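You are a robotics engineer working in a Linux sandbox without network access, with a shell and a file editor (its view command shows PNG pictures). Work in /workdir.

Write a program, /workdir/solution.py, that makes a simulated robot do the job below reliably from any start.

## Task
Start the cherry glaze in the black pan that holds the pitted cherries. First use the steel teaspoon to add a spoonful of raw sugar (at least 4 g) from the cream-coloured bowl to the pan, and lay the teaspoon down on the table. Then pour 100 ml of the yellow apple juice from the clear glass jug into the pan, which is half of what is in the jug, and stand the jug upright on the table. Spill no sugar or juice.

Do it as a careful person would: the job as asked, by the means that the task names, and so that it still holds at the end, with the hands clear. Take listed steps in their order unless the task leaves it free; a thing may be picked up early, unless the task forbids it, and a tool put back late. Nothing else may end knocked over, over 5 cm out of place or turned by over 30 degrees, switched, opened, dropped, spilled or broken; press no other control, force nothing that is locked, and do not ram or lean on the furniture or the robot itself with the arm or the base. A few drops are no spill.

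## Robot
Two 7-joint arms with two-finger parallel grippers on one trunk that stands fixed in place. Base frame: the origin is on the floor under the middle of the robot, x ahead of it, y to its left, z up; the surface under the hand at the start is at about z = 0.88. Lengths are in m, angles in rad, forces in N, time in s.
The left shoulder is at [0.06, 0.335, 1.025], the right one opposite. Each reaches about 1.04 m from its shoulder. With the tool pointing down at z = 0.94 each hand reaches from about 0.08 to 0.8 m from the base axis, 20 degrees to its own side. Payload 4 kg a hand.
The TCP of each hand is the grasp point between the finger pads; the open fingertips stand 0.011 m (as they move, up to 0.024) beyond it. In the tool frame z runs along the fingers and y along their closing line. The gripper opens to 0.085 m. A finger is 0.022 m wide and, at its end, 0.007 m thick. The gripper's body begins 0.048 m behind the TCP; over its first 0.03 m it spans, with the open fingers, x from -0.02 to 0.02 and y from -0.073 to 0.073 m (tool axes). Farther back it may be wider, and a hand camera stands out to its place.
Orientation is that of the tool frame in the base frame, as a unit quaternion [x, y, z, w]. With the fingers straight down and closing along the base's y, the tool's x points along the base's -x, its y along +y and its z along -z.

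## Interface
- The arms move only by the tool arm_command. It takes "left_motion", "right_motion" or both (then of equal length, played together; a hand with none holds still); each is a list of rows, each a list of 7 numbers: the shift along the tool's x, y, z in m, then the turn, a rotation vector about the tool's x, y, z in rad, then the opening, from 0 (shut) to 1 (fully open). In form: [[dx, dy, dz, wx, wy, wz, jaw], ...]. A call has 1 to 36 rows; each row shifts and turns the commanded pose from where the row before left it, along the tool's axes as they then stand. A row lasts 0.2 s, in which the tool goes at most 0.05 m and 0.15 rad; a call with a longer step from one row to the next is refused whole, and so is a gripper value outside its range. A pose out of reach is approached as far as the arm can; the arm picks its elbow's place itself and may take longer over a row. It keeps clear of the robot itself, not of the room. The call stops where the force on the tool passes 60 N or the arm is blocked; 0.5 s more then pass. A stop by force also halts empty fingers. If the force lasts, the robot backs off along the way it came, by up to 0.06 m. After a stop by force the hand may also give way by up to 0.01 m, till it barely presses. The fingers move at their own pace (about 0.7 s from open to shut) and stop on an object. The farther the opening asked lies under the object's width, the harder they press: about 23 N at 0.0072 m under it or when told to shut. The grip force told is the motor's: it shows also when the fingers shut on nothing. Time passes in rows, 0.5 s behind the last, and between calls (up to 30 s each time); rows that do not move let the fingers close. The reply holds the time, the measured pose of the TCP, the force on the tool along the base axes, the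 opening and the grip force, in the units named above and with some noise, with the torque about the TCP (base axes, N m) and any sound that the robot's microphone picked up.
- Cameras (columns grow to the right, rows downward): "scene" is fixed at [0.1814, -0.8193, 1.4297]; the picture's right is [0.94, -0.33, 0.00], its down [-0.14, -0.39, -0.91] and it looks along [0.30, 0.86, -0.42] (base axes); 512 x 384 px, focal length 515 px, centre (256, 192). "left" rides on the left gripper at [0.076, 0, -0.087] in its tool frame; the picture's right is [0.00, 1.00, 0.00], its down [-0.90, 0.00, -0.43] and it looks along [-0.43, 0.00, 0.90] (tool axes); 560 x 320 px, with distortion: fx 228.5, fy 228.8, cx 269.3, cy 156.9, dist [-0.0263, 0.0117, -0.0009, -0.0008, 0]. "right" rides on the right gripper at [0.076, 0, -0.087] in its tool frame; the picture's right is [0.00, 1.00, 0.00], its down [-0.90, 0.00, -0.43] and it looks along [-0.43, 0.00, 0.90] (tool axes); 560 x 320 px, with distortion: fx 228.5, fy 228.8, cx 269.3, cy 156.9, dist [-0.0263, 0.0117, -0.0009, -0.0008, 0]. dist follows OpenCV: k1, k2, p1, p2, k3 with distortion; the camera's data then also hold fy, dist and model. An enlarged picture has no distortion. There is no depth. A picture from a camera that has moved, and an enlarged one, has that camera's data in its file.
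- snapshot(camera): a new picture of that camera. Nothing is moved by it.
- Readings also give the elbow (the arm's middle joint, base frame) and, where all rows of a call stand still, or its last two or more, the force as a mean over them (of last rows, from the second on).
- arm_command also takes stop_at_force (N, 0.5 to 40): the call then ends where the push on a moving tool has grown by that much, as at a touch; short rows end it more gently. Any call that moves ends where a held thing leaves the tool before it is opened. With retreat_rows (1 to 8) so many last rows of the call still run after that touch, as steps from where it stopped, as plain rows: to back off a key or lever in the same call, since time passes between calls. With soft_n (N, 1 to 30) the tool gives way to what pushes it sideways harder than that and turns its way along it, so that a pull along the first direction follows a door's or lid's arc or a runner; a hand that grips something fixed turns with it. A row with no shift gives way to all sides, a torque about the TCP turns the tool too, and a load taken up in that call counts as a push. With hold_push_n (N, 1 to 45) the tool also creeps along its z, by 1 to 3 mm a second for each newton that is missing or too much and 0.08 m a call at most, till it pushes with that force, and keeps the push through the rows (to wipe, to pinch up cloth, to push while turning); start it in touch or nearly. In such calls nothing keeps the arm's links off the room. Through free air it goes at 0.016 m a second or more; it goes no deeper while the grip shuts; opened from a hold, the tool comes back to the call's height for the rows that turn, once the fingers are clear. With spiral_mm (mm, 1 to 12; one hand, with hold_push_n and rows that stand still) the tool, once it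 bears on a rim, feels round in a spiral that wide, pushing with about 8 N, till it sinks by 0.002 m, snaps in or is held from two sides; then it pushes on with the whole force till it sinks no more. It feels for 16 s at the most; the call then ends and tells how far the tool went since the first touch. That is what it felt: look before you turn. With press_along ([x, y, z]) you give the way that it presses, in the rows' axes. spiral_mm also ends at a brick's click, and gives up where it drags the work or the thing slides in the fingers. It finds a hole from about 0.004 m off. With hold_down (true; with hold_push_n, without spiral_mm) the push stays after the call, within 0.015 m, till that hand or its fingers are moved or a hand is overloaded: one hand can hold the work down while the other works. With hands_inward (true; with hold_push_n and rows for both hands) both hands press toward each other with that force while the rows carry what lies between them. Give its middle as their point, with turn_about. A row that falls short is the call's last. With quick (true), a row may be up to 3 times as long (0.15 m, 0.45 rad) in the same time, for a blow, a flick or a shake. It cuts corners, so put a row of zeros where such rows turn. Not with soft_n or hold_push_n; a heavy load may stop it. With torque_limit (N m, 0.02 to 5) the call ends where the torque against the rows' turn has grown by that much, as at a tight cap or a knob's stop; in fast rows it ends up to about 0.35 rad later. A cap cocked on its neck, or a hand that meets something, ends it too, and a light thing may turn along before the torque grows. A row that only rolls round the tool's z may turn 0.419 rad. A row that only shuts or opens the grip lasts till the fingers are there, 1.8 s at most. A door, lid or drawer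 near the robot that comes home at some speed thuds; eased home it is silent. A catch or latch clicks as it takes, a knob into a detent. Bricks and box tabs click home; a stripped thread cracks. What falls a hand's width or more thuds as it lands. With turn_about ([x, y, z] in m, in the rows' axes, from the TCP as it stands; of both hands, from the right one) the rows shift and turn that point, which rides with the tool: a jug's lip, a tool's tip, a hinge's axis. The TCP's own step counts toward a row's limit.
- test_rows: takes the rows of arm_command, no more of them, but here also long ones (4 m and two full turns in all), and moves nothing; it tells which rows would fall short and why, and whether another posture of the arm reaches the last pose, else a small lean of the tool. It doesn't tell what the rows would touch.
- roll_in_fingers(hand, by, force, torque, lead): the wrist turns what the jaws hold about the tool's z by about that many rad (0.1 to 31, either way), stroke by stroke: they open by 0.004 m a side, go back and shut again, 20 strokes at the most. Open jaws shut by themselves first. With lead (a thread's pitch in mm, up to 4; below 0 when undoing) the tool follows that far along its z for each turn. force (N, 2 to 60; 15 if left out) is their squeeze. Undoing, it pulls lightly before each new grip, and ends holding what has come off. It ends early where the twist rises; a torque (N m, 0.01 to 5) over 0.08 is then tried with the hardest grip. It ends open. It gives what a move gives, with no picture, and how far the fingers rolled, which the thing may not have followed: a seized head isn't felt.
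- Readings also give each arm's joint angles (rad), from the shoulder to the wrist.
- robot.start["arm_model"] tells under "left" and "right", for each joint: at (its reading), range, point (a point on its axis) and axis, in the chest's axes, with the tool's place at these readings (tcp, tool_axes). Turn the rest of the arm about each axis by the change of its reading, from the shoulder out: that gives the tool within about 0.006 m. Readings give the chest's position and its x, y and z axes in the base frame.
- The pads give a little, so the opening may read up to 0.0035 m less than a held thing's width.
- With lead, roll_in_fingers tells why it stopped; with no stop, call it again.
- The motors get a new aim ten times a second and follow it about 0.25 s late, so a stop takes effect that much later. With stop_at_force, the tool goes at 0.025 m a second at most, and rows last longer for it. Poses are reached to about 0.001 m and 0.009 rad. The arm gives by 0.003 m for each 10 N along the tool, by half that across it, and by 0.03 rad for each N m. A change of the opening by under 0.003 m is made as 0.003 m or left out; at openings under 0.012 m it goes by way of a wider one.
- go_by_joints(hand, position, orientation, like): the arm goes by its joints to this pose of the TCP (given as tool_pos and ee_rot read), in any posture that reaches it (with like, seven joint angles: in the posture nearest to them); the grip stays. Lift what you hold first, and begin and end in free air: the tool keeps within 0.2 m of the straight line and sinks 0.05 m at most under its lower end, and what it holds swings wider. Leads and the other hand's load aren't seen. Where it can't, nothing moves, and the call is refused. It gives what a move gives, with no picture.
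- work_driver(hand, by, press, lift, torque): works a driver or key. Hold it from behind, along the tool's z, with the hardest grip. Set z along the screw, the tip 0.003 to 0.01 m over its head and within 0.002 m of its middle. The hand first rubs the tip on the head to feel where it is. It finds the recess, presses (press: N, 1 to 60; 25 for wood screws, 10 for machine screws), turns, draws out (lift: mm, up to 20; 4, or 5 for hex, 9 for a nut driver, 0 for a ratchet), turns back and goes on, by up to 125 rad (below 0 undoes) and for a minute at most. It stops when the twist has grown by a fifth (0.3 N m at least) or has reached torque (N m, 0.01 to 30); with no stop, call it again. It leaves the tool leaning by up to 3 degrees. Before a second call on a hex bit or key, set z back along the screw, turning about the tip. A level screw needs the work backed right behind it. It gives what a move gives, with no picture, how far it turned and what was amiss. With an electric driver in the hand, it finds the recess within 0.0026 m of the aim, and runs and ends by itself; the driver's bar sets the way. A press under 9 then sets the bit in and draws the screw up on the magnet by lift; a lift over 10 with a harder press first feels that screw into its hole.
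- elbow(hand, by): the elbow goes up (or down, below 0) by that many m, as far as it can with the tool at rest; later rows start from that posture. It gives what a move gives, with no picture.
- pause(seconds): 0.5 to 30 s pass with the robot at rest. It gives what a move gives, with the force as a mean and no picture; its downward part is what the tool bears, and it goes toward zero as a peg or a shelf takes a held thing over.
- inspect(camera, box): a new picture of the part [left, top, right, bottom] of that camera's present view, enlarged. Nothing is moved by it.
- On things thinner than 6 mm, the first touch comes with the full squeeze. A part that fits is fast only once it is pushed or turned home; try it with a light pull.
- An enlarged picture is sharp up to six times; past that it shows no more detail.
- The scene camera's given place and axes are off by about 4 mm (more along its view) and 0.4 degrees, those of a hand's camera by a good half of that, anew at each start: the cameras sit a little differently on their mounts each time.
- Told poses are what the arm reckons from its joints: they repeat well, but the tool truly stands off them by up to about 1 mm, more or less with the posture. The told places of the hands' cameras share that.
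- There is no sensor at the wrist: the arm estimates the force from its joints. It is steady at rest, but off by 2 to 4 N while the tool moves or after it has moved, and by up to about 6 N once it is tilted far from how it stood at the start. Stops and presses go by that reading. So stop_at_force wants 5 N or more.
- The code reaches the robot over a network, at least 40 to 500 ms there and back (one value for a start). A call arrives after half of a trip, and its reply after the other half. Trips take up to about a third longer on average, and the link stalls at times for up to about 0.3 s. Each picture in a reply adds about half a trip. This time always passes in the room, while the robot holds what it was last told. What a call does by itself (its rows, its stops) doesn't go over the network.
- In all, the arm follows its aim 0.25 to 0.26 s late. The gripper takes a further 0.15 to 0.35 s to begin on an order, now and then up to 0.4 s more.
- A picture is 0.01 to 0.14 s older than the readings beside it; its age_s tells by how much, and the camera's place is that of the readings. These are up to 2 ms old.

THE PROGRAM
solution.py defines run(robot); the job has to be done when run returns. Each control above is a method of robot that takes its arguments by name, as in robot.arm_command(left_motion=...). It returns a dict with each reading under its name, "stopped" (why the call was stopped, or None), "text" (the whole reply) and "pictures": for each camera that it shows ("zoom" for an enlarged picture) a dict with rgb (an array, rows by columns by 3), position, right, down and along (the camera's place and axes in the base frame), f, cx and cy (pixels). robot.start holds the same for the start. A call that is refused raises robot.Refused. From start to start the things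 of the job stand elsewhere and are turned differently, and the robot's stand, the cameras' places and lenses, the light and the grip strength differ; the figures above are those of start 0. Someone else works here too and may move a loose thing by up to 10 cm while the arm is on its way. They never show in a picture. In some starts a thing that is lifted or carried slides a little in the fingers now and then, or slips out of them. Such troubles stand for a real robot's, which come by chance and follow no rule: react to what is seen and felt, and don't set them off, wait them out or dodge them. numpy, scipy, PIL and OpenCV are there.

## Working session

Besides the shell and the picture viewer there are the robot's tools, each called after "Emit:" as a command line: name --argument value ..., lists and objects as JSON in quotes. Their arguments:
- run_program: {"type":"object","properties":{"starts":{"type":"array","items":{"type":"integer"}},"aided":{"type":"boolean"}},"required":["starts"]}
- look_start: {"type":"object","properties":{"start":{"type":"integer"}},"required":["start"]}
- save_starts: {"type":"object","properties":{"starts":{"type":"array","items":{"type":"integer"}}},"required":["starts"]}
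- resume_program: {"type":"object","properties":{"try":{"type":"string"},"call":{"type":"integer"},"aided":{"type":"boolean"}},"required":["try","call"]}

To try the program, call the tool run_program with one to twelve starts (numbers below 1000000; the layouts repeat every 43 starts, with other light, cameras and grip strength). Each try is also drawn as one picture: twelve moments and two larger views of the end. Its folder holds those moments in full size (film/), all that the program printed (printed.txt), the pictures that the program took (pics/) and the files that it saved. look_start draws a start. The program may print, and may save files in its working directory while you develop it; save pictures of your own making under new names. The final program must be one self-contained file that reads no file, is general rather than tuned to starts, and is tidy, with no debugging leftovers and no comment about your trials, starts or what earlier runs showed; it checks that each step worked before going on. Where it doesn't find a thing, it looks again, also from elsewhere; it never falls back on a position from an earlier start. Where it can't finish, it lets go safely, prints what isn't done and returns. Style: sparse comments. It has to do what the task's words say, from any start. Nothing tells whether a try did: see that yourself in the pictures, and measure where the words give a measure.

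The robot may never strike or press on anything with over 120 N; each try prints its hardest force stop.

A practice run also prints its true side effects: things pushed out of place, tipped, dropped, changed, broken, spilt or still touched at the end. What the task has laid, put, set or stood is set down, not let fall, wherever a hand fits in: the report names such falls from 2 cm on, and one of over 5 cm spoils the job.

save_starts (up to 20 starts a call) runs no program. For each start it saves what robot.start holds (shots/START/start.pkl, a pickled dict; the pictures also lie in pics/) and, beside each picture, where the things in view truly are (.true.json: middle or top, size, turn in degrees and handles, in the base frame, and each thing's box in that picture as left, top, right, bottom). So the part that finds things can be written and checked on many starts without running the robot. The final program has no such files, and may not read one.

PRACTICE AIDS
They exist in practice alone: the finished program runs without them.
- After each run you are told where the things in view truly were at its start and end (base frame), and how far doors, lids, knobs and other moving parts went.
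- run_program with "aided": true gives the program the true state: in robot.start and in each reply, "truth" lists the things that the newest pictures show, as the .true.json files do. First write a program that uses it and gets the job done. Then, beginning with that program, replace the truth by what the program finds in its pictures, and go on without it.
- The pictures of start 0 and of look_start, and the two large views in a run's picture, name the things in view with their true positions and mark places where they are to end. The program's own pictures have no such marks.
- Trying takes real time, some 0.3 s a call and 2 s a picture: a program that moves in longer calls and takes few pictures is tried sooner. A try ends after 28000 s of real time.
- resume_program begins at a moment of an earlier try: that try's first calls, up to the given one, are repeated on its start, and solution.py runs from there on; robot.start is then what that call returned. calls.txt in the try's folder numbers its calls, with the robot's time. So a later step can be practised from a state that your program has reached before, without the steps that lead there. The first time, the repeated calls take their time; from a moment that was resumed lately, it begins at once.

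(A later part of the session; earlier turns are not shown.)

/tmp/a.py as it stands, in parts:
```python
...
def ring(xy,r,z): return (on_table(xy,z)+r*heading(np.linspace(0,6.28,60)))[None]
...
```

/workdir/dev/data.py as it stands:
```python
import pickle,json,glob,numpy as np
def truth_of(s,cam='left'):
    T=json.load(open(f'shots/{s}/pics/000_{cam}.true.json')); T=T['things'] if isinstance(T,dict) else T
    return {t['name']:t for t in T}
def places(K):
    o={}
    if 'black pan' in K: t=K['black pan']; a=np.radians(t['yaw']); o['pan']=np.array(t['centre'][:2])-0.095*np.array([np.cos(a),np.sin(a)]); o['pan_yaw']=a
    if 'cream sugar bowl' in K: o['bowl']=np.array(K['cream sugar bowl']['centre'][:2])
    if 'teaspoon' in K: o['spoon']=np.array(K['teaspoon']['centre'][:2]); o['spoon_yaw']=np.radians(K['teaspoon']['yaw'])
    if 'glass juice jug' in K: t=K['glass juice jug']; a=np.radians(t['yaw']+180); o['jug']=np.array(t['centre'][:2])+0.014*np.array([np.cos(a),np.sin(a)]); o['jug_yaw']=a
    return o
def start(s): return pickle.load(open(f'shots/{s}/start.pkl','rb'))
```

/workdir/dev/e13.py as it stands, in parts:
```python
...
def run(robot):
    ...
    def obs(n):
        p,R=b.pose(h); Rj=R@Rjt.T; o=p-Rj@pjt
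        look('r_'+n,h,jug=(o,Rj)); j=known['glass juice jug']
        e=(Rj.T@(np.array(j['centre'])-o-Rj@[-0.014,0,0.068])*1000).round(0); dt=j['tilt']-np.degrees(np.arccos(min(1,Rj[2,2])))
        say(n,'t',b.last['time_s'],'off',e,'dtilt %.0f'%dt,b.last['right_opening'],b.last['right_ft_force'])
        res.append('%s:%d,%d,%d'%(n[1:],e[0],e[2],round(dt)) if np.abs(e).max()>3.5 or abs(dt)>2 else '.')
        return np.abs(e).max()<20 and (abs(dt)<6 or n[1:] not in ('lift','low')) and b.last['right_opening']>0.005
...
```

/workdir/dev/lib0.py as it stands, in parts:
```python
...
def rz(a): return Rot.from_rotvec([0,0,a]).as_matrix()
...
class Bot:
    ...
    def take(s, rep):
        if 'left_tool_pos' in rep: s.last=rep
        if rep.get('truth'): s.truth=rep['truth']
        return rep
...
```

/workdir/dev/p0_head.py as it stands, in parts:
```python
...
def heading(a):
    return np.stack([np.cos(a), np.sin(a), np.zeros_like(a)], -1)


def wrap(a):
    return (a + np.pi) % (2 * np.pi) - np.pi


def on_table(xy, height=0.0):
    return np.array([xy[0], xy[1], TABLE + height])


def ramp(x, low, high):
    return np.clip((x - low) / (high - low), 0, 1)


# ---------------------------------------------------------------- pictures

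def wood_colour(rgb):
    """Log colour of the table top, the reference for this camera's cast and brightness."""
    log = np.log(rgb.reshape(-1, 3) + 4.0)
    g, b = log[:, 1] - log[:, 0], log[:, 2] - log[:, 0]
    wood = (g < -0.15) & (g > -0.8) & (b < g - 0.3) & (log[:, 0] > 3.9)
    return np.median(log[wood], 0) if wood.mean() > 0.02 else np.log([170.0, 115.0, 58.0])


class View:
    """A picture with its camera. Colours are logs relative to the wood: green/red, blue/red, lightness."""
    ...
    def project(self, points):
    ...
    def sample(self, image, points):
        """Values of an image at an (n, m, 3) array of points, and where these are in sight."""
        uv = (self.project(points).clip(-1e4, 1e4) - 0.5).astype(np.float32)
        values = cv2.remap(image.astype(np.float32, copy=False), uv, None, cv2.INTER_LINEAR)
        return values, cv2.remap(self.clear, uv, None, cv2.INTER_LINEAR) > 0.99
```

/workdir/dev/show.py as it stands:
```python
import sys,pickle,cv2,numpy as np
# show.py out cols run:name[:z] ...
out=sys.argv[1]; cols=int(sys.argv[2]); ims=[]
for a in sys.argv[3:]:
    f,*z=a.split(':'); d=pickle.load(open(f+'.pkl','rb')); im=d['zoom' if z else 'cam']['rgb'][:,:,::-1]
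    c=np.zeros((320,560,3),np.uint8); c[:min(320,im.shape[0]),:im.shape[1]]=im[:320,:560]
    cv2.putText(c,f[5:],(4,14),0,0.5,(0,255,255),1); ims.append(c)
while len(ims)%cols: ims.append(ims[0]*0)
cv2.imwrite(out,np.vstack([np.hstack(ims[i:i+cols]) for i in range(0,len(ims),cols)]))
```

View /workdir/v/a.png

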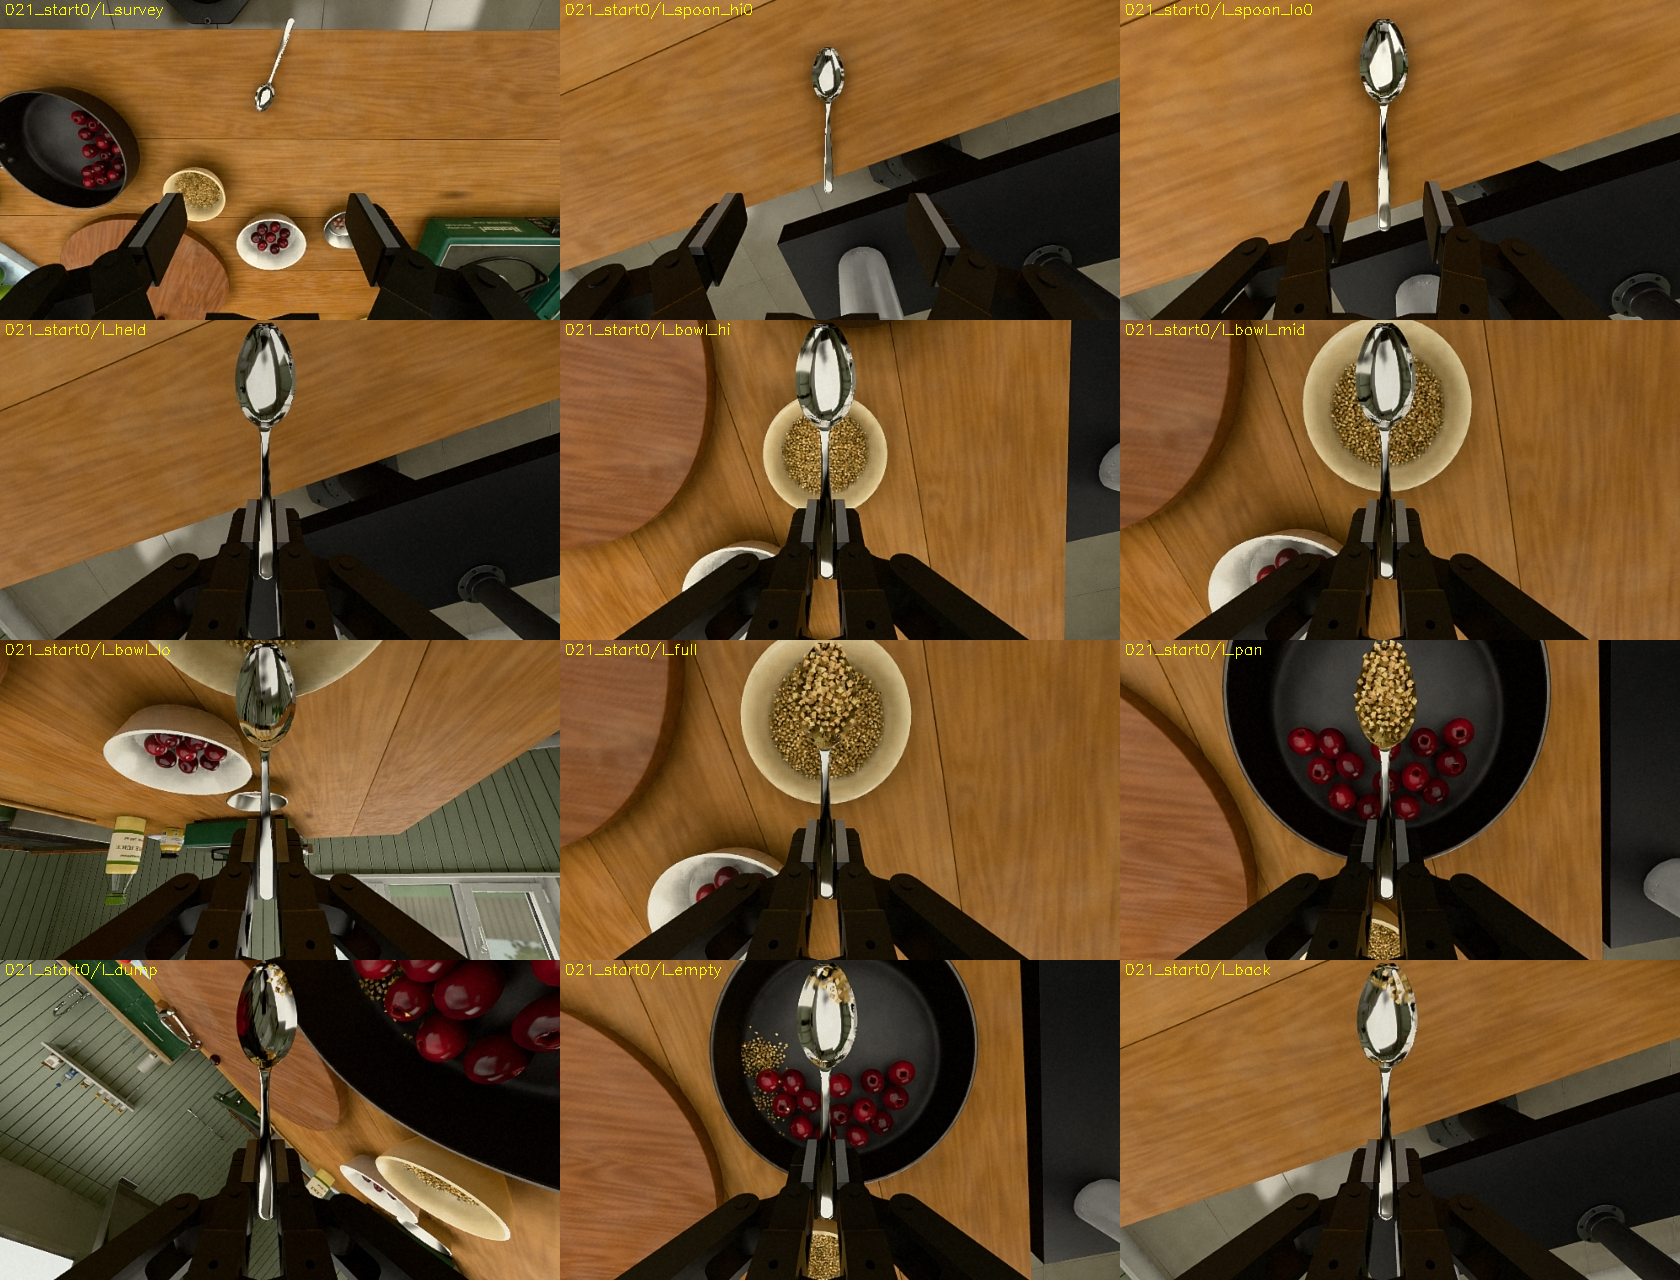

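```bash
cd /workdir; ls runs/023_start5 | tr '\n' ' '; python3 dev/show.py v/a.png 3 runs/023_start5/{r_survey,r_0jug_lo0,r_0jug_lo0:z,r_0grip,r_0lift,r_0low,r_0t30,r_0t48,r_0t58} runs/021_start0/{r_park,l_watch,l_lev0}; cat runs/023_start5/log.txt | head -30
```

```text
calls.txt film film.png log.txt pics printed.txt r_0b0.pkl r_0b30.pkl r_0end.pkl r_0grip.pkl r_0jug_lo0.pkl r_0lift.pkl r_0low.pkl r_0t30.pkl r_0t48.pkl r_0t58.pkl r_0w.pkl r_1b0.pkl r_1b30.pkl r_1end.pkl r_1grip.pkl r_1jug_lo0.pkl r_1lift.pkl r_1low.pkl r_1t30.pkl r_1t48.pkl r_1t58.pkl r_1w.pkl r_2b0.pkl r_2b30.pkl r_2end.pkl r_2grip.pkl r_2jug_lo0.pkl r_2lift.pkl r_2low.pkl r_2t30.pkl r_2t48.pkl r_2t58.pkl r_2w.pkl r_survey.pkl solution.py 0grip t 10.6 off [ 0. -0. -1.] dtilt -0 0.0112 [-2.0, 1.0, 2.7]
0lift t 11.9 off [ 0. -1. -2.] dtilt -0 0.0112 [-2.8, 2.6, -7.0]
0low t 14.4 off [ -4.   0. -18.] dtilt 4 0.0116 [-2.9, -0.8, -0.7]
0t30 t 17.2 off [ -4.   1. -18.] dtilt 3 0.0116 [-1.8, 0.6, -8.4]
0t48 t 19.8 off [ -5.  -0. -18.] dtilt 4 0.0116 [-0.6, 0.1, -6.6]
0t58 t 21.4 off [ -4.   1. -18.] dtilt 4 0.0116 [-1.8, 2.4, -4.8]
0w t 27.7 off [ -5.   1. -19.] dtilt 5 0.0116 [0.0, 1.2, -4.3]
0b30 t 31.8 off [ -5.   1. -18.] dtilt 4 0.0116 [0.4, 0.8, -5.5]
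0b0 t 36.5 off [  3.  -0. -19.] dtilt 2 0.0116 [-1.3, 5.7, 1.8]
1grip t 45.7 off [ 1. -0. -0.] dtilt -0 0.0112 [-2.5, 3.1, -1.0]
1lift t 47.0 off [ 0.  0. -0.] dtilt -0 0.0112 [-2.2, 3.8, -8.3]
1low t 49.3 off [ 0.  0. -1.] dtilt -0 0.0112 [-1.4, 2.3, -5.6]
1t30 t 52.3 off [ 0.  0. -0.] dtilt 0 0.0112 [-2.7, -0.4, -5.7]
1t48 t 54.8 off [ 0. -0. -2.] dtilt 1 0.0112 [1.0, 0.2, -7.4]
1t58 t 56.3 off [ 0. -0. -2.] dtilt 1 0.0112 [0.3, 1.6, -7.5]
1w t 61.8 off [-0.  0. -1.] dtilt 0 0.0112 [-1.9, 0.1, -4.8]
1b30 t 65.0 off [-0.  1. -1.] dtilt 1 0.0112 [0.5, 1.7, -7.5]
1b0 t 69.5 off [-0. -0. -0.] dtilt 1 0.0112 [-1.4, 3.1, -6.2]
2grip t 80.9 off [-0. -0.  0.] dtilt -0 0.0112 [-1.9, 2.7, -2.6]
2lift t 82.4 off [ 1. -0. -1.] dtilt -0 0.0112 [-1.3, 2.3, -9.1]
2low t 84.9 off [ 0. -0. -0.] dtilt -0 0.0112 [-2.4, 0.7, -7.1]
2t30 t 87.9 off [-1.  0. -3.] dtilt 2 0.0112 [0.2, 2.1, -7.1]
2t48 t 90.2 off [-1. -0. -4.] dtilt 2 0.0112 [-2.3, 1.5, -5.4]
2t58 t 91.7 off [ 0. -0. -3.] dtilt 2 0.0112 [-1.9, 1.0, -5.6]
2w t 97.2 off [-1. -0. -4.] dtilt 2 0.0112 [-0.1, 2.4, -4.3]
2b30 t 100.4 off [  1.   1. -12.] dtilt 6 0.0116 [-2.1, 2.8, -6.0]
2b0 t 105.0 off [  1.  -0. -12.] dtilt 5 0.0116 [-2.7, 5.7, -4.1]
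```

View /workdir/v/a.png

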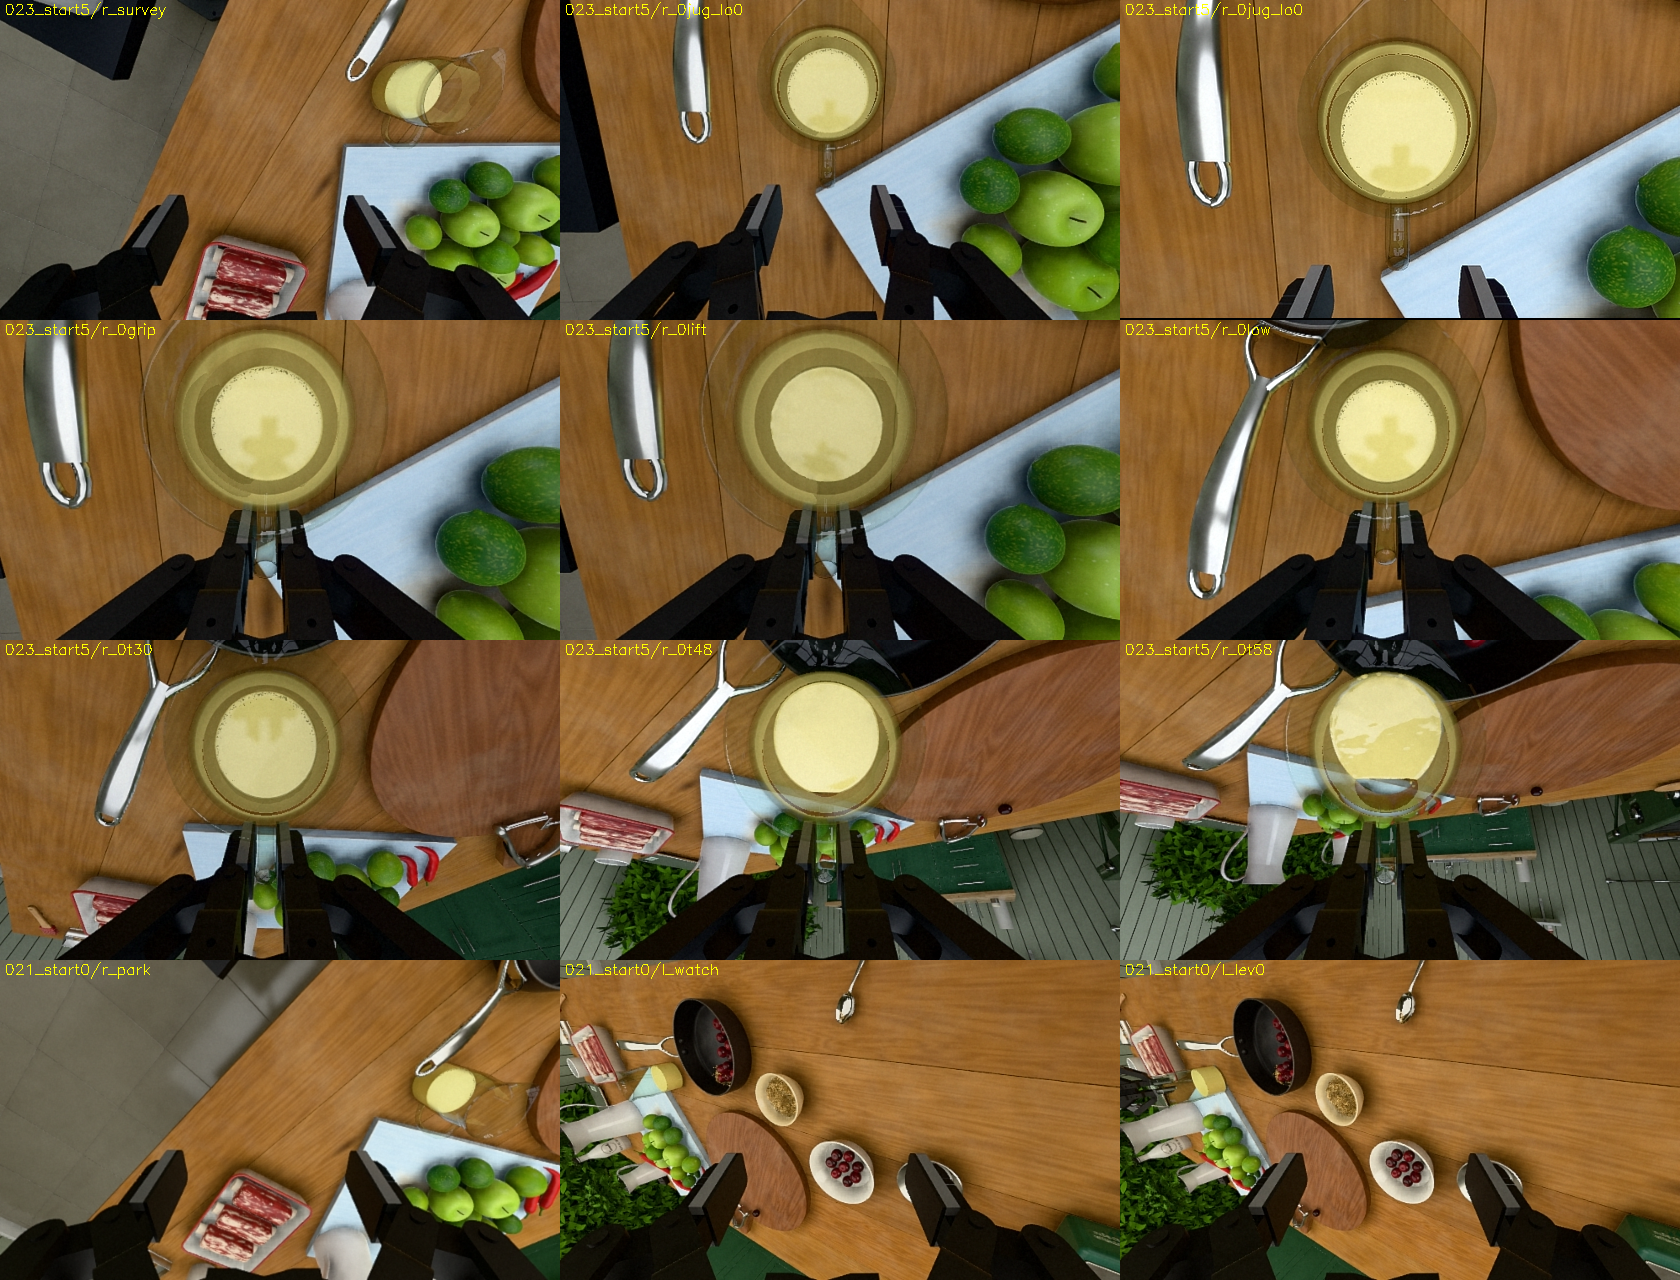

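```bash
cd /workdir; cat > dev/p1_find.py <<'EOF'


def fit_outline(view, image, outline, guess, spans, prior=None):
    """Moves outline(params) -> (points, outward normals) onto the falling edges of an image.
    Returns the parameters and the share of the outline that lies on an edge."""
    params = np.array(guess, float)
    for span in spans:
        points, normals = outline(params)
        steps = np.linspace(-1.3 * span, 1.3 * span, 53)
        values, seen = view.sample(image, points[:, None] + steps[:, None] * normals[:, None])
        drop = cv2.filter2D(values, -1, np.float32([[1, 2, 3, 3, 3, 0, -3, -3, -3, -2, -1]]) / 12)[:, 6:-6]
        good = seen.all(1) & (drop.max(1) > 0.1)
        if good.sum() < 8:
            return params, 0.0
        edges = view.project(points + steps[6:-6][drop.argmax(1), None] * normals)
        along = view.project(points + 1e-4 * np.cross(UP, normals)) - view.project(points)
        across = along[:, ::-1] * [1, -1] / np.linalg.norm(along, axis=1, keepdims=True)
        weight = np.minimum(drop.max(1) / np.median(drop.max(1)[good]), 1.0) * good
        start = params

        def misses(q):
            return ((view.project(outline(q)[0]) - edges) * across).sum(1)

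        params = least_squares(lambda q: np.r_[weight * misses(q), prior(q) if prior else q - start], start,
                               loss="cauchy", f_scale=0.7, x_scale="jac", max_nfev=12).x
    return params, float(np.mean(good & (np.abs(misses(params)) < 1.3)))


def silhouette(view, rings, places, count):
    """Outline of a round body of (radius, height) rings at (n, 2) places, in the plane of its first ring."""
    normals = heading(np.linspace(0, 2 * np.pi, count, endpoint=False))
    best = None
    for radius, height in rings:
        points = np.c_[places, np.full(len(places), TABLE + height)][:, None] + radius * normals
        points = view.eye + (points - view.eye) * (view.eye[2] - TABLE - rings[0][1]) / (view.eye[2] - TABLE - height)
        best = points if best is None else np.where(((points - best) * normals).sum(-1, keepdims=True) > 0, points, best)
    return best, normals


def grid_of(near, pitch):
    low, high = (np.array([0.25, -0.60]), np.array([0.90, 0.65])) if near is None else (near[:2] - 0.13, near[:2] + 0.13)
    return np.stack(np.meshgrid(*(np.arange(a, b, pitch) for a, b in zip(low, high)), indexing="ij"), -1)


def find_round(view, image, rings, near, filling=None):
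    """Foot of the round body that the image marks, or None. filling is (image, radius, height) of its contents."""
    radius = rings[0][0]
    margin = min(0.006, 0.12 * radius)
    places = grid_of(near, 0.005).reshape(-1, 2)
    feet = np.c_[places, np.full(len(places), TABLE + rings[0][1])]
    size = np.array(view.clear.shape[::-1])
    places = places[((view.project(feet) > -0.25 * size) & (view.project(feet) < 1.25 * size)).all(1)]
    if not len(places):
        return None
    points, normals = silhouette(view, rings, places, 24)
    inner, seen = view.sample(image, points - margin * normals)
    outer, seen_too = view.sample(image, points + margin * normals)
    seen &= seen_too
    score = ((inner - outer) * seen).sum(1) / np.maximum(seen.sum(1), 14)
    if filling is not None:
        spots = np.c_[places, np.full(len(places), TABLE + filling[2])][:, None] + filling[1] * normals
        score *= ramp(view.sample(filling[0], spots)[0].mean(1), 0.0, 0.15)

    def outline(q):
        points, normals = silhouette(view, rings, q[None], 96)
        return points[0], normals

    place, share = fit_outline(view, image, outline, places[score.argmax()], (1.5 * margin, margin))
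    DBG.append((round(float(score.max()), 2), round(share, 2)))
    return on_table(place) if score.max() > 0.3 and share > 0.25 else None


def find_pan(view, near=None):
    dark = ramp(-view.light, 0.4, 1.4)
    cherries = ramp(-view.green, 0.5, 0.9)
    return find_round(view, dark, [(PAN_R, PAN_H), (0.088, 0.002)], near)


def find_bowl(view, near=None):
    cream = ramp(view.green, 0.08, 0.22) * ramp(view.blue, 0.15, 0.5) * ramp(-view.blue, -1.05, -0.85) * ramp(view.light, -0.2, 0.2)
    spread = cv2.blur(view.light ** 2, (5, 5)) - cv2.blur(view.light, (5, 5)) ** 2
    return find_round(view, cream, [(BOWL_R, BOWL_H)], near)


def juice_top(view):
    return ramp(view.green, 0.15, 0.3) * ramp(-view.green, -0.62, -0.5) * ramp(-view.blue, -1.05, -0.85) * ramp(view.light, 0.2, 0.65)


def find_juice(view, near=None):
    return find_round(view, juice_top(view), [(JUICE_R, JUICE_TOP)], near)


def spoon_outline(q):
    u = np.r_[np.arange(-0.068, 0.024, 0.004), np.arange(0.024, 0.0699, 0.002)]
    half, slope = np.interp(u, *SPOON.T[:2]), (np.interp(u + 1e-3, *SPOON.T[:2]) - np.interp(u - 1e-3, *SPOON.T[:2])) / 2e-3
    points = np.c_[u, half, np.interp(u, *SPOON.T[::2])]
    normals = np.c_[-slope, np.ones_like(u), 0 * u] / np.hypot(1, slope)[:, None]
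    points = np.r_[points, points * [1, -1, 1], [SPOON[0] * [1, 0, 1], SPOON[-1] * [1, 0, 1]]]
    normals = np.r_[normals, normals * [1, -1, 1], [[-1, 0, 0], [1, 0, 0]]]
    return on_table(q) + points @ rz(q[2]).T, normals @ rz(q[2]).T


def steel(view):
    return np.maximum(ramp(view.blue, 0.2, 0.65), ramp(view.green, 0.12, 0.32))


def find_spoon(view, near=None):
    """Middle and heading of the teaspoon on the table, or None."""
    pitch, image = 0.002, steel(view)
    grid = grid_of(near, pitch)
    grid = np.pad(grid, ((40, 40), (40, 40), (0, 0)), "reflect", reflect_type="odd")
    plan, seen = view.sample(image, np.dstack([grid, np.full(grid.shape[:2], TABLE + 0.008)]))
    plan = np.where(seen, plan, 0.5).astype(np.float32)
    x, y = np.mgrid[-40:41, -40:41] * pitch
    best = (0.0,)
    for yaw in rad(np.arange(0, 360, 5)):
        u, v = x * np.cos(yaw) + y * np.sin(yaw), y * np.cos(yaw) - x * np.sin(yaw)
        gap = np.maximum(np.abs(v) - np.interp(u, *SPOON.T[:2]), np.abs(u) - 0.07)
        inner, outer = (gap < 0) * np.where(u < 0.024, 1.5, 1.0), (gap > 0.003) & (gap < 0.009)
        score = cv2.matchTemplate(plan, np.float32(inner / inner.sum() - outer / outer.sum()), cv2.TM_CCORR)
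        i, j = np.unravel_index(score.argmax(), score.shape)
        best = max(best, (score[i, j], *grid[i + 40, j + 40], yaw))
    if best[0] < 0.3:
        return None
    pose, share = fit_outline(view, image, spoon_outline, best[1:], (0.005, 0.003))
    DBG.append((round(float(best[0]), 2), round(share, 2)))
    return (on_table(pose), pose[2]) if share > 0.2 else None
EOF
cat > dev/tp.py <<'EOF'
import glob,time,sys,os
exec(open('dev/data.py').read()); DBG=[]
for f in sorted(glob.glob('dev/p[0-2]_*.py')): exec(open(f).read())
np.set_printoptions(precision=1,suppress=True,linewidth=170)
def hand_of(st,h): return np.array(st[h+'_tool_pos']),Rotation.from_quat(st[h+'_ee_rot']).as_matrix(),st[h+'_opening']
_w={}
def load(f,key='cam'):
    d=pickle.load(open(f,'rb')); h='left' if os.path.basename(f)[0]=='l' else 'right'
    s=int(f.split('_start')[1].split('/')[0])
    if (s,h) not in _w: _w[s,h]=wood_colour(start(s)['pictures'][h]['rgb'])
    return d,View(d[key],_w[s,h],hand_of(d['state'],h))
def sview(s,h):
    S=start(s); c=S['pictures'][h]
    return View(c,wood_colour(c['rgb']),None if h=='scene' else hand_of(S,h))
def tr(s):
    K={}
    for c in ('scene','left','right'): K.update(truth_of(s,c))
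    return places(K)
def rep(name,items,fn,key,yaw=False):
    E=[];bad=[];Q=[];t0=time.process_time()
    for tag,v,T,near in items:
        DBG.clear(); r=fn(v,near); q=DBG[-1] if DBG else (0,0)
        if r is None: bad.append((tag,'none',q)); continue
        p=r[0] if yaw else r; e=list((p[:2]-T[key])*1000)+([np.degrees(wrap(r[1]-T[key+'_yaw']))] if yaw else [])
        if np.abs(e).max()>20: bad.append((tag,np.round(e).tolist(),q))
        else: E.append(e); Q.append(q)
    E=np.array(E); Q=np.array(Q)
    print(name,'n',len(E),*(('mean',E.mean(0),'sd',E.std(0),'max',np.abs(E).max(0),'qmin',Q.min(0).tolist(),'qmed',np.median(Q,0).round(2).tolist()) if len(E) else ()),'t %.2f'%((time.process_time()-t0)/max(1,len(E)+len(bad))),'BAD',len(bad),bad[:6])
def runs(pat,key=None,k='cam'):
    for f in sorted(glob.glob('runs/'+pat+'.pkl')):
        d,v=load(f,k); T=places(d['known']); yield f[5:-4].replace('start',''),v,T,(None if key is None else T[key]+[0.04,-0.03])
def shots(h,n=60):
    for s in range(n): yield s,sview(s,h),tr(s),None
EOF
cat > v/t1.py <<'EOF'
exec(open('dev/tp.py').read())
rep('pan scene',shots('scene',43),find_pan,'pan')
rep('pan left',shots('left',43),find_pan,'pan')
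rep('pan survey',runs('02[01]*/l_survey'),find_pan,'pan')
rep('pan l_pan',runs('02[01]*/l_pan','pan'),find_pan,'pan')
rep('pan l_watch',runs('02[01]*/l_watch','pan'),find_pan,'pan')
rep('bowl scene',shots('scene',43),find_bowl,'bowl')
rep('bowl survey',runs('02[01]*/l_survey'),find_bowl,'bowl')
rep('bowl hi',runs('02[01]*/l_bowl_hi','bowl'),find_bowl,'bowl')
rep('bowl mid',runs('02[01]*/l_bowl_mid','bowl'),find_bowl,'bowl')
rep('juice scene',shots('scene',43),find_juice,'jug')
rep('juice survey',runs('02[013]*/r_survey'),find_juice,'jug')
rep('juice lo',runs('023*/r_?jug_lo0','jug'),find_juice,'jug')
rep('spoon survey',runs('02[01]*/l_survey'),find_spoon,'spoon',1)
rep('spoon hi',runs('02[01]*/l_spoon_hi?','spoon'),find_spoon,'spoon',1)
rep('spoon lo',runs('02[01]*/l_spoon_lo?','spoon'),find_spoon,'spoon',1)
EOF
python3 v/t1.py
```

```text
pan scene n 42 mean [3.1 0.7] sd [8.3 6.2] max [19.4 14.9] qmin [0.54, 0.35] qmed [0.76, 0.72] t 0.32 BAD 1 [(9, [-2.0, 21.0], (0.43, 0.48))]
pan left n 43 mean [-6.   5.8] sd [2.9 2.8] max [12.4 14. ] qmin [0.63, 0.28] qmed [0.71, 0.42] t 0.39 BAD 0 []
pan survey n 24 mean [-2.5  7. ] sd [3.4 3.3] max [ 9.8 11.6] qmin [0.66, 0.3] qmed [0.74, 0.37] t 0.40 BAD 0 []
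pan l_pan n 0 t 0.05 BAD 24 [('020_0/l_pan', 'none', (0.74, 0.19)), ('020_11/l_pan', 'none', (0.71, 0.16)), ('020_19/l_pan', 'none', (0.74, 0.21)), ('020_22/l_pan', 'none', (0.68, 0.2)), ('020_24/l_pan', 'none', (0.7, 0.12)), ('020_27/l_pan', 'none', (0.64, 0.14))]
pan l_watch n 24 mean [-2.4  8.8] sd [3.  3.4] max [ 7.6 15.2] qmin [0.74, 0.69] qmed [0.8, 0.75] t 0.06 BAD 0 []
bowl scene n 41 mean [ 0.1 -0.2] sd [7.3 5.9] max [16.9 15.1] qmin [0.54, 0.5] qmed [0.84, 0.95] t 0.26 BAD 2 [(9, [-0.0, 22.0], (0.51, 0.5)), (13, [-25.0, 15.0], (0.74, 0.57))]
bowl survey n 24 mean [-2.   1.4] sd [2.7 2. ] max [6.6 4.5] qmin [0.78, 0.36] qmed [0.95, 0.81] t 0.26 BAD 0 []
bowl hi n 24 mean [0.2 0.1] sd [1.9 1.3] max [3.3 3.1] qmin [0.8, 0.4] qmed [0.83, 0.63] t 0.04 BAD 0 []
bowl mid n 24 mean [0.4 0.5] sd [1.8 1.7] max [3.1 3.3] qmin [0.95, 0.3] qmed [1.0, 0.68] t 0.05 BAD 0 []
juice scene n 42 mean [-3.1 -3. ] sd [7.5 6.5] max [18.4 19.8] qmin [0.65, 0.59] qmed [0.84, 0.96] t 0.22 BAD 1 [(38, [6.0, -27.0], (0.71, 0.78))]
juice survey n 32 mean [ 1.6 -2.1] sd [2.1 1.4] max [6.1 4.7] qmin [0.7, 0.65] qmed [0.81, 0.77] t 0.13 BAD 0 []
juice lo n 21 mean [ 0.2 -2.1] sd [1.2 0.8] max [2.2 3.9] qmin [0.72, 0.61] qmed [0.83, 0.97] t 0.04 BAD 0 []
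spoon survey n 24 mean [-0.8  0.3 -0. ] sd [2.6 2.6 1.3] max [4.2 6.4 2.9] qmin [0.73, 0.55] qmed [0.9, 0.78] t 0.34 BAD 0 []
spoon hi n 29 mean [-0.6 -0.3 -0. ] sd [2.  2.  0.7] max [4.6 4.6 1.5] qmin [0.74, 0.57] qmed [0.92, 0.82] t 0.09 BAD 0 []
spoon lo n 28 mean [-0.3 -0.3 -0. ] sd [2.  2.1 0.8] max [4.5 4.2 2.9] qmin [0.46, 0.36] qmed [0.84, 0.74] t 0.10 BAD 1 [('020_41/l_spoon_lo0', 'none', (0.33, 0.16))]
```

```bash
cd /workdir; cat > v/t2.py <<'EOF'
exec(open('dev/tp.py').read())
ims=[]
def circ(v,im,c,r,z,col):
    P=np.r_[c,TABLE+z]+r*heading(np.linspace(0,6.283,60))
    for u in v.project(P): cv2.circle(im,(int(u[0]*2),int(u[1]*2)),1,col,-1)
for f in ['020_start0/l_survey','020_start0/l_pan','020_start9/l_bowl_hi','020_start41/l_spoon_lo0']:
    d,v=load('runs/'+f+'.pkl'); T=places(d['known']); im=cv2.resize(d['cam']['rgb'][:,:,::-1],None,fx=2,fy=2,interpolation=cv2.INTER_CUBIC)
    circ(v,im,T['pan'],PAN_R,PAN_H,(0,255,0)); circ(v,im,T['pan'],0.088,0.002,(255,255,0)); circ(v,im,T['bowl'],BOWL_R,BOWL_H,(255,0,0))
    for u in v.project(spoon_outline([*T['spoon'],T['spoon_yaw']])[0]): cv2.circle(im,(int(u[0]*2),int(u[1]*2)),1,(0,0,255),-1)
    ims.append(im)
cv2.imwrite('v/a.png',np.vstack([np.hstack(ims[:2]),np.hstack(ims[2:])]))
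print(d['known']['black pan'])
EOF
python3 v/t2.py
```

```text
{'name': 'black pan', 'centre': [0.48, -0.045, 0.933], 'size': [0.395, 0.205, 0.106], 'yaw': -90.0, 'tilt': 0, 'foot_top_z': [0.88, 0.986], 'handles': [[0.48, -0.168, 0.974]]}
```

View /workdir/v/a.png

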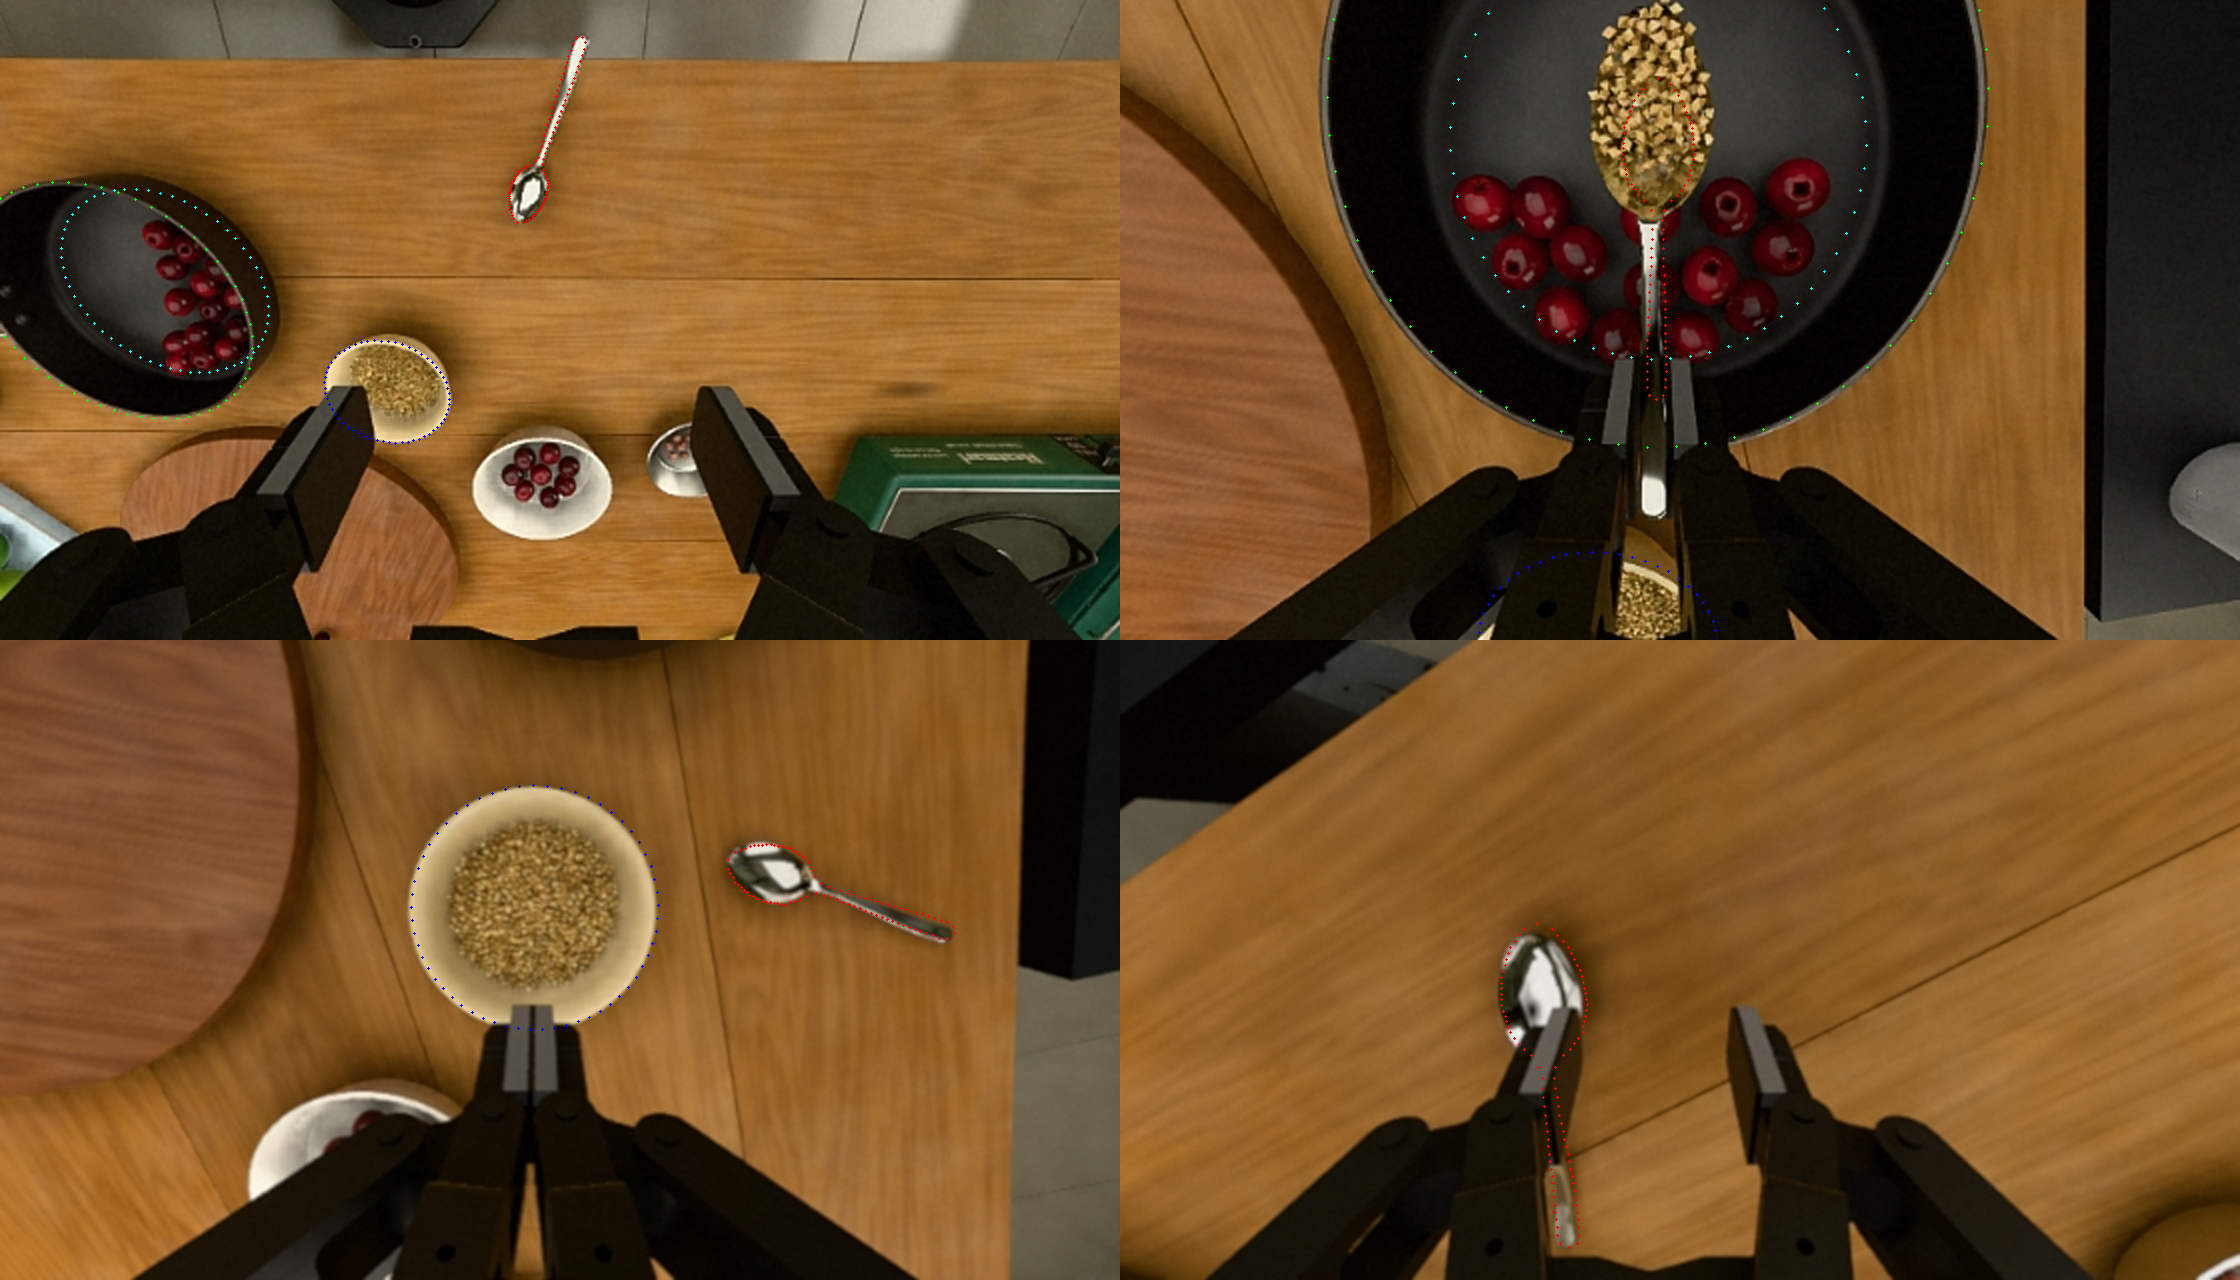

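```bash
cd /workdir; python3 - <<'EOF'
s=open('dev/p1_find.py').read()
s=s.replace("""    return params, float(np.mean(good & (np.abs(misses(params)) < 1.3)))""","""    return params, float(np.mean(good & (np.abs(misses(params)) < 1 + 10 * np.linalg.norm(along, axis=1))))""")
s=s.replace("""def find_round(view, image, rings, near, filling=None):
    \"\"\"Foot of the round body that the image marks, or None. filling is (image, radius, height) of its contents.\"\"\"""","""def find_round(view, image, rings, near):
    \"\"\"Foot of the round body that the image marks, or None.\"\"\"""")
a=s.index("    if filling is not None:"); b=s.index("\n    def outline(q):\n        points, normals = silh")
s=s[:a]+s[b:]
s=s.replace("""    dark = ramp(-view.light, 0.4, 1.4)
    cherries = ramp(-view.green, 0.5, 0.9)
    return find_round(view, dark, [(PAN_R, PAN_H), (0.088, 0.002)], near)""","""    black = np.maximum(ramp(-view.light, 0.6, 1.6), ramp(view.blue, 0.3, 0.8) * ramp(-view.light, -0.4, 0.0))
    return find_round(view, black, [(PAN_R, PAN_H), (0.100, 0.008)], near)""")
s=s.replace("""    spread = cv2.blur(view.light ** 2, (5, 5)) - cv2.blur(view.light, (5, 5)) ** 2
""","")
open('dev/p1_find.py','w').write(s)
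EOF
cat > v/t1.py <<'EOF'
exec(open('dev/tp.py').read())
rep('pan scene',shots('scene',43),find_pan,'pan')
rep('pan left',shots('left',43),find_pan,'pan')
rep('pan survey',runs('02[01]*/l_survey'),find_pan,'pan')
rep('pan l_pan',runs('02[01]*/l_pan','pan'),find_pan,'pan')
rep('pan l_watch',runs('02[01]*/l_watch','pan'),find_pan,'pan')
rep('bowl hi',runs('02[01]*/l_bowl_hi','bowl'),find_bowl,'bowl')
rep('bowl mid',runs('02[01]*/l_bowl_mid','bowl'),find_bowl,'bowl')
def fp(name,items,fn,key):
    out=[];n=0;top=0
    for tag,v,T,near in items:
        DBG.clear(); r=fn(v,near); n+=1
        if r is None: top=max(top,DBG[-1][0] if DBG else 0); continue
        p=r[0] if isinstance(r,tuple) else r
        if key not in T or np.linalg.norm(p[:2]-T[key])>0.03: out.append((tag,(p[:2]*100).round().tolist(),DBG[-1]))
    print('FP',name,n,'top rejected',top,len(out),out[:8])
fp('bowl in r_survey',runs('02[013]*/r_survey'),find_bowl,'bowl')
fp('bowl in right',shots('right',43),find_bowl,'bowl')
fp('bowl in left',shots('left',43),find_bowl,'bowl')
fp('juice in left',shots('left',43),find_juice,'jug')
fp('juice in right',shots('right',43),find_juice,'jug')
fp('juice in l_survey',runs('02[01]*/l_survey'),find_juice,'jug')
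fp('spoon in r_survey',runs('02[013]*/r_survey'),find_spoon,'spoon')
fp('spoon in right',shots('right',43),find_spoon,'spoon')
fp('spoon in left',shots('left',43),find_spoon,'spoon')
fp('spoon in scene',shots('scene',43),find_spoon,'spoon')
fp('pan in r_survey',runs('02[013]*/r_survey'),find_pan,'pan')
fp('pan in spoon_hi',runs('02[01]*/l_spoon_hi0'),find_pan,'pan')
EOF
python3 v/t1.py
```

```text
pan scene n 43 mean [-0.2  0.7] sd [6.7 5.3] max [17.7 12.5] qmin [0.49, 0.5] qmed [0.72, 0.7] t 0.30 BAD 0 []
pan left n 43 mean [1.1 0.3] sd [2.2 2.6] max [5.8 8.2] qmin [0.78, 0.39] qmed [0.87, 0.65] t 0.43 BAD 0 []
pan survey n 24 mean [0.4 1.3] sd [2.8 2.7] max [5.8 5.4] qmin [0.79, 0.49] qmed [0.88, 0.65] t 0.34 BAD 0 []
pan l_pan n 20 mean [-0.3 -0.3] sd [1.9 2.1] max [3.6 4.5] qmin [0.7, 0.27] qmed [0.71, 0.4] t 0.05 BAD 4 [('020_3/l_pan', 'none', (0.71, 0.2)), ('020_41/l_pan', 'none', (0.74, 0.23)), ('021_3/l_pan', 'none', (0.71, 0.19)), ('021_41/l_pan', 'none', (0.71, 0.21))]
pan l_watch n 24 mean [-0.1  0.7] sd [2.9 2.9] max [4.7 6.5] qmin [0.65, 0.59] qmed [0.81, 0.74] t 0.05 BAD 0 []
bowl hi n 24 mean [0.2 0.1] sd [1.9 1.3] max [3.3 3.1] qmin [0.8, 0.61] qmed [0.83, 0.64] t 0.04 BAD 0 []
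bowl mid n 24 mean [0.4 0.5] sd [1.8 1.7] max [3.1 3.3] qmin [0.95, 0.34] qmed [1.0, 0.69] t 0.04 BAD 0 []
FP bowl in r_survey 32 top rejected 0.42 13 [('020_0/r_survey', [59.0, -29.0], (0.32, 0.26)), ('020_11/r_survey', [65.0, -24.0], (0.31, 0.29)), ('020_22/r_survey', [59.0, -24.0], (0.32, 0.31)), ('020_24/r_survey', [69.0, -27.0], (0.33, 0.29)), ('021_0/r_survey', [59.0, -29.0], (0.33, 0.29)), ('021_11/r_survey', [65.0, -24.0], (0.32, 0.32)), ('021_13/r_survey', [64.0, -24.0], (0.33, 0.29)), ('021_22/r_survey', [59.0, -24.0], (0.32, 0.27))]
FP bowl in right 43 top rejected 0.49 7 [(1, [63.0, -27.0], (0.53, 0.26)), (6, [69.0, -32.0], (0.47, 0.26)), (7, [63.0, -27.0], (0.55, 0.28)), (9, [63.0, -21.0], (0.6, 0.31)), (19, [63.0, -32.0], (0.5, 0.3)), (26, [63.0, -22.0], (0.54, 0.3)), (31, [63.0, -27.0], (0.41, 0.28))]
FP bowl in left 43 top rejected 0 0 []
FP juice in left 43 top rejected 0.33 0 []
FP juice in right 43 top rejected 0.32 1 [(39, [54.0, 21.0], (0.36, 0.27))]
FP juice in l_survey 24 top rejected 0.34 0 []
FP spoon in r_survey 32 top rejected 0 32 [('020_0/r_survey', [49.0, -24.0], (0.52, 0.31)), ('020_11/r_survey', [55.0, -23.0], (0.5, 0.39)), ('020_19/r_survey', [55.0, -23.0], (0.56, 0.38)), ('020_22/r_survey', [49.0, -23.0], (0.52, 0.39)), ('020_24/r_survey', [62.0, -23.0], (0.54, 0.38)), ('020_27/r_survey', [62.0, -23.0], (0.51, 0.36)), ('020_28/r_survey', [62.0, -22.0], (0.54, 0.43)), ('020_3/r_survey', [61.0, -23.0], (0.55, 0.4))]
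FP spoon in right 43 top rejected 0 13 [(1, [59.0, -21.0], (0.47, 0.38)), (3, [65.0, -26.0], (0.47, 0.36)), (6, [65.0, -28.0], (0.45, 0.44)), (10, [53.0, -15.0], (0.47, 0.51)), (11, [60.0, -26.0], (0.49, 0.51)), (14, [57.0, -23.0], (0.45, 0.39)), (27, [65.0, -26.0], (0.48, 0.36)), (29, [51.0, -21.0], (0.48, 0.31))]
FP spoon in left 43 top rejected 0 1 [(30, [49.0, 24.0], (0.45, 0.47))]
FP spoon in scene 43 top rejected 0 22 [(0, [53.0, -17.0], (0.54, 0.48)), (4, [44.0, -10.0], (0.51, 0.45)), (5, [86.0, -16.0], (0.44, 0.34)), (7, [51.0, 3.0], (0.48, 0.46)), (9, [47.0, 5.0], (0.46, 0.3)), (11, [44.0, -17.0], (0.56, 0.57)), (13, [40.0, -11.0], (0.56, 0.35)), (14, [35.0, 3.0], (0.6, 0.53))]
FP pan in r_survey 32 top rejected 0.45 0 []
FP pan in spoon_hi 24 top rejected 0.41 0 []
```

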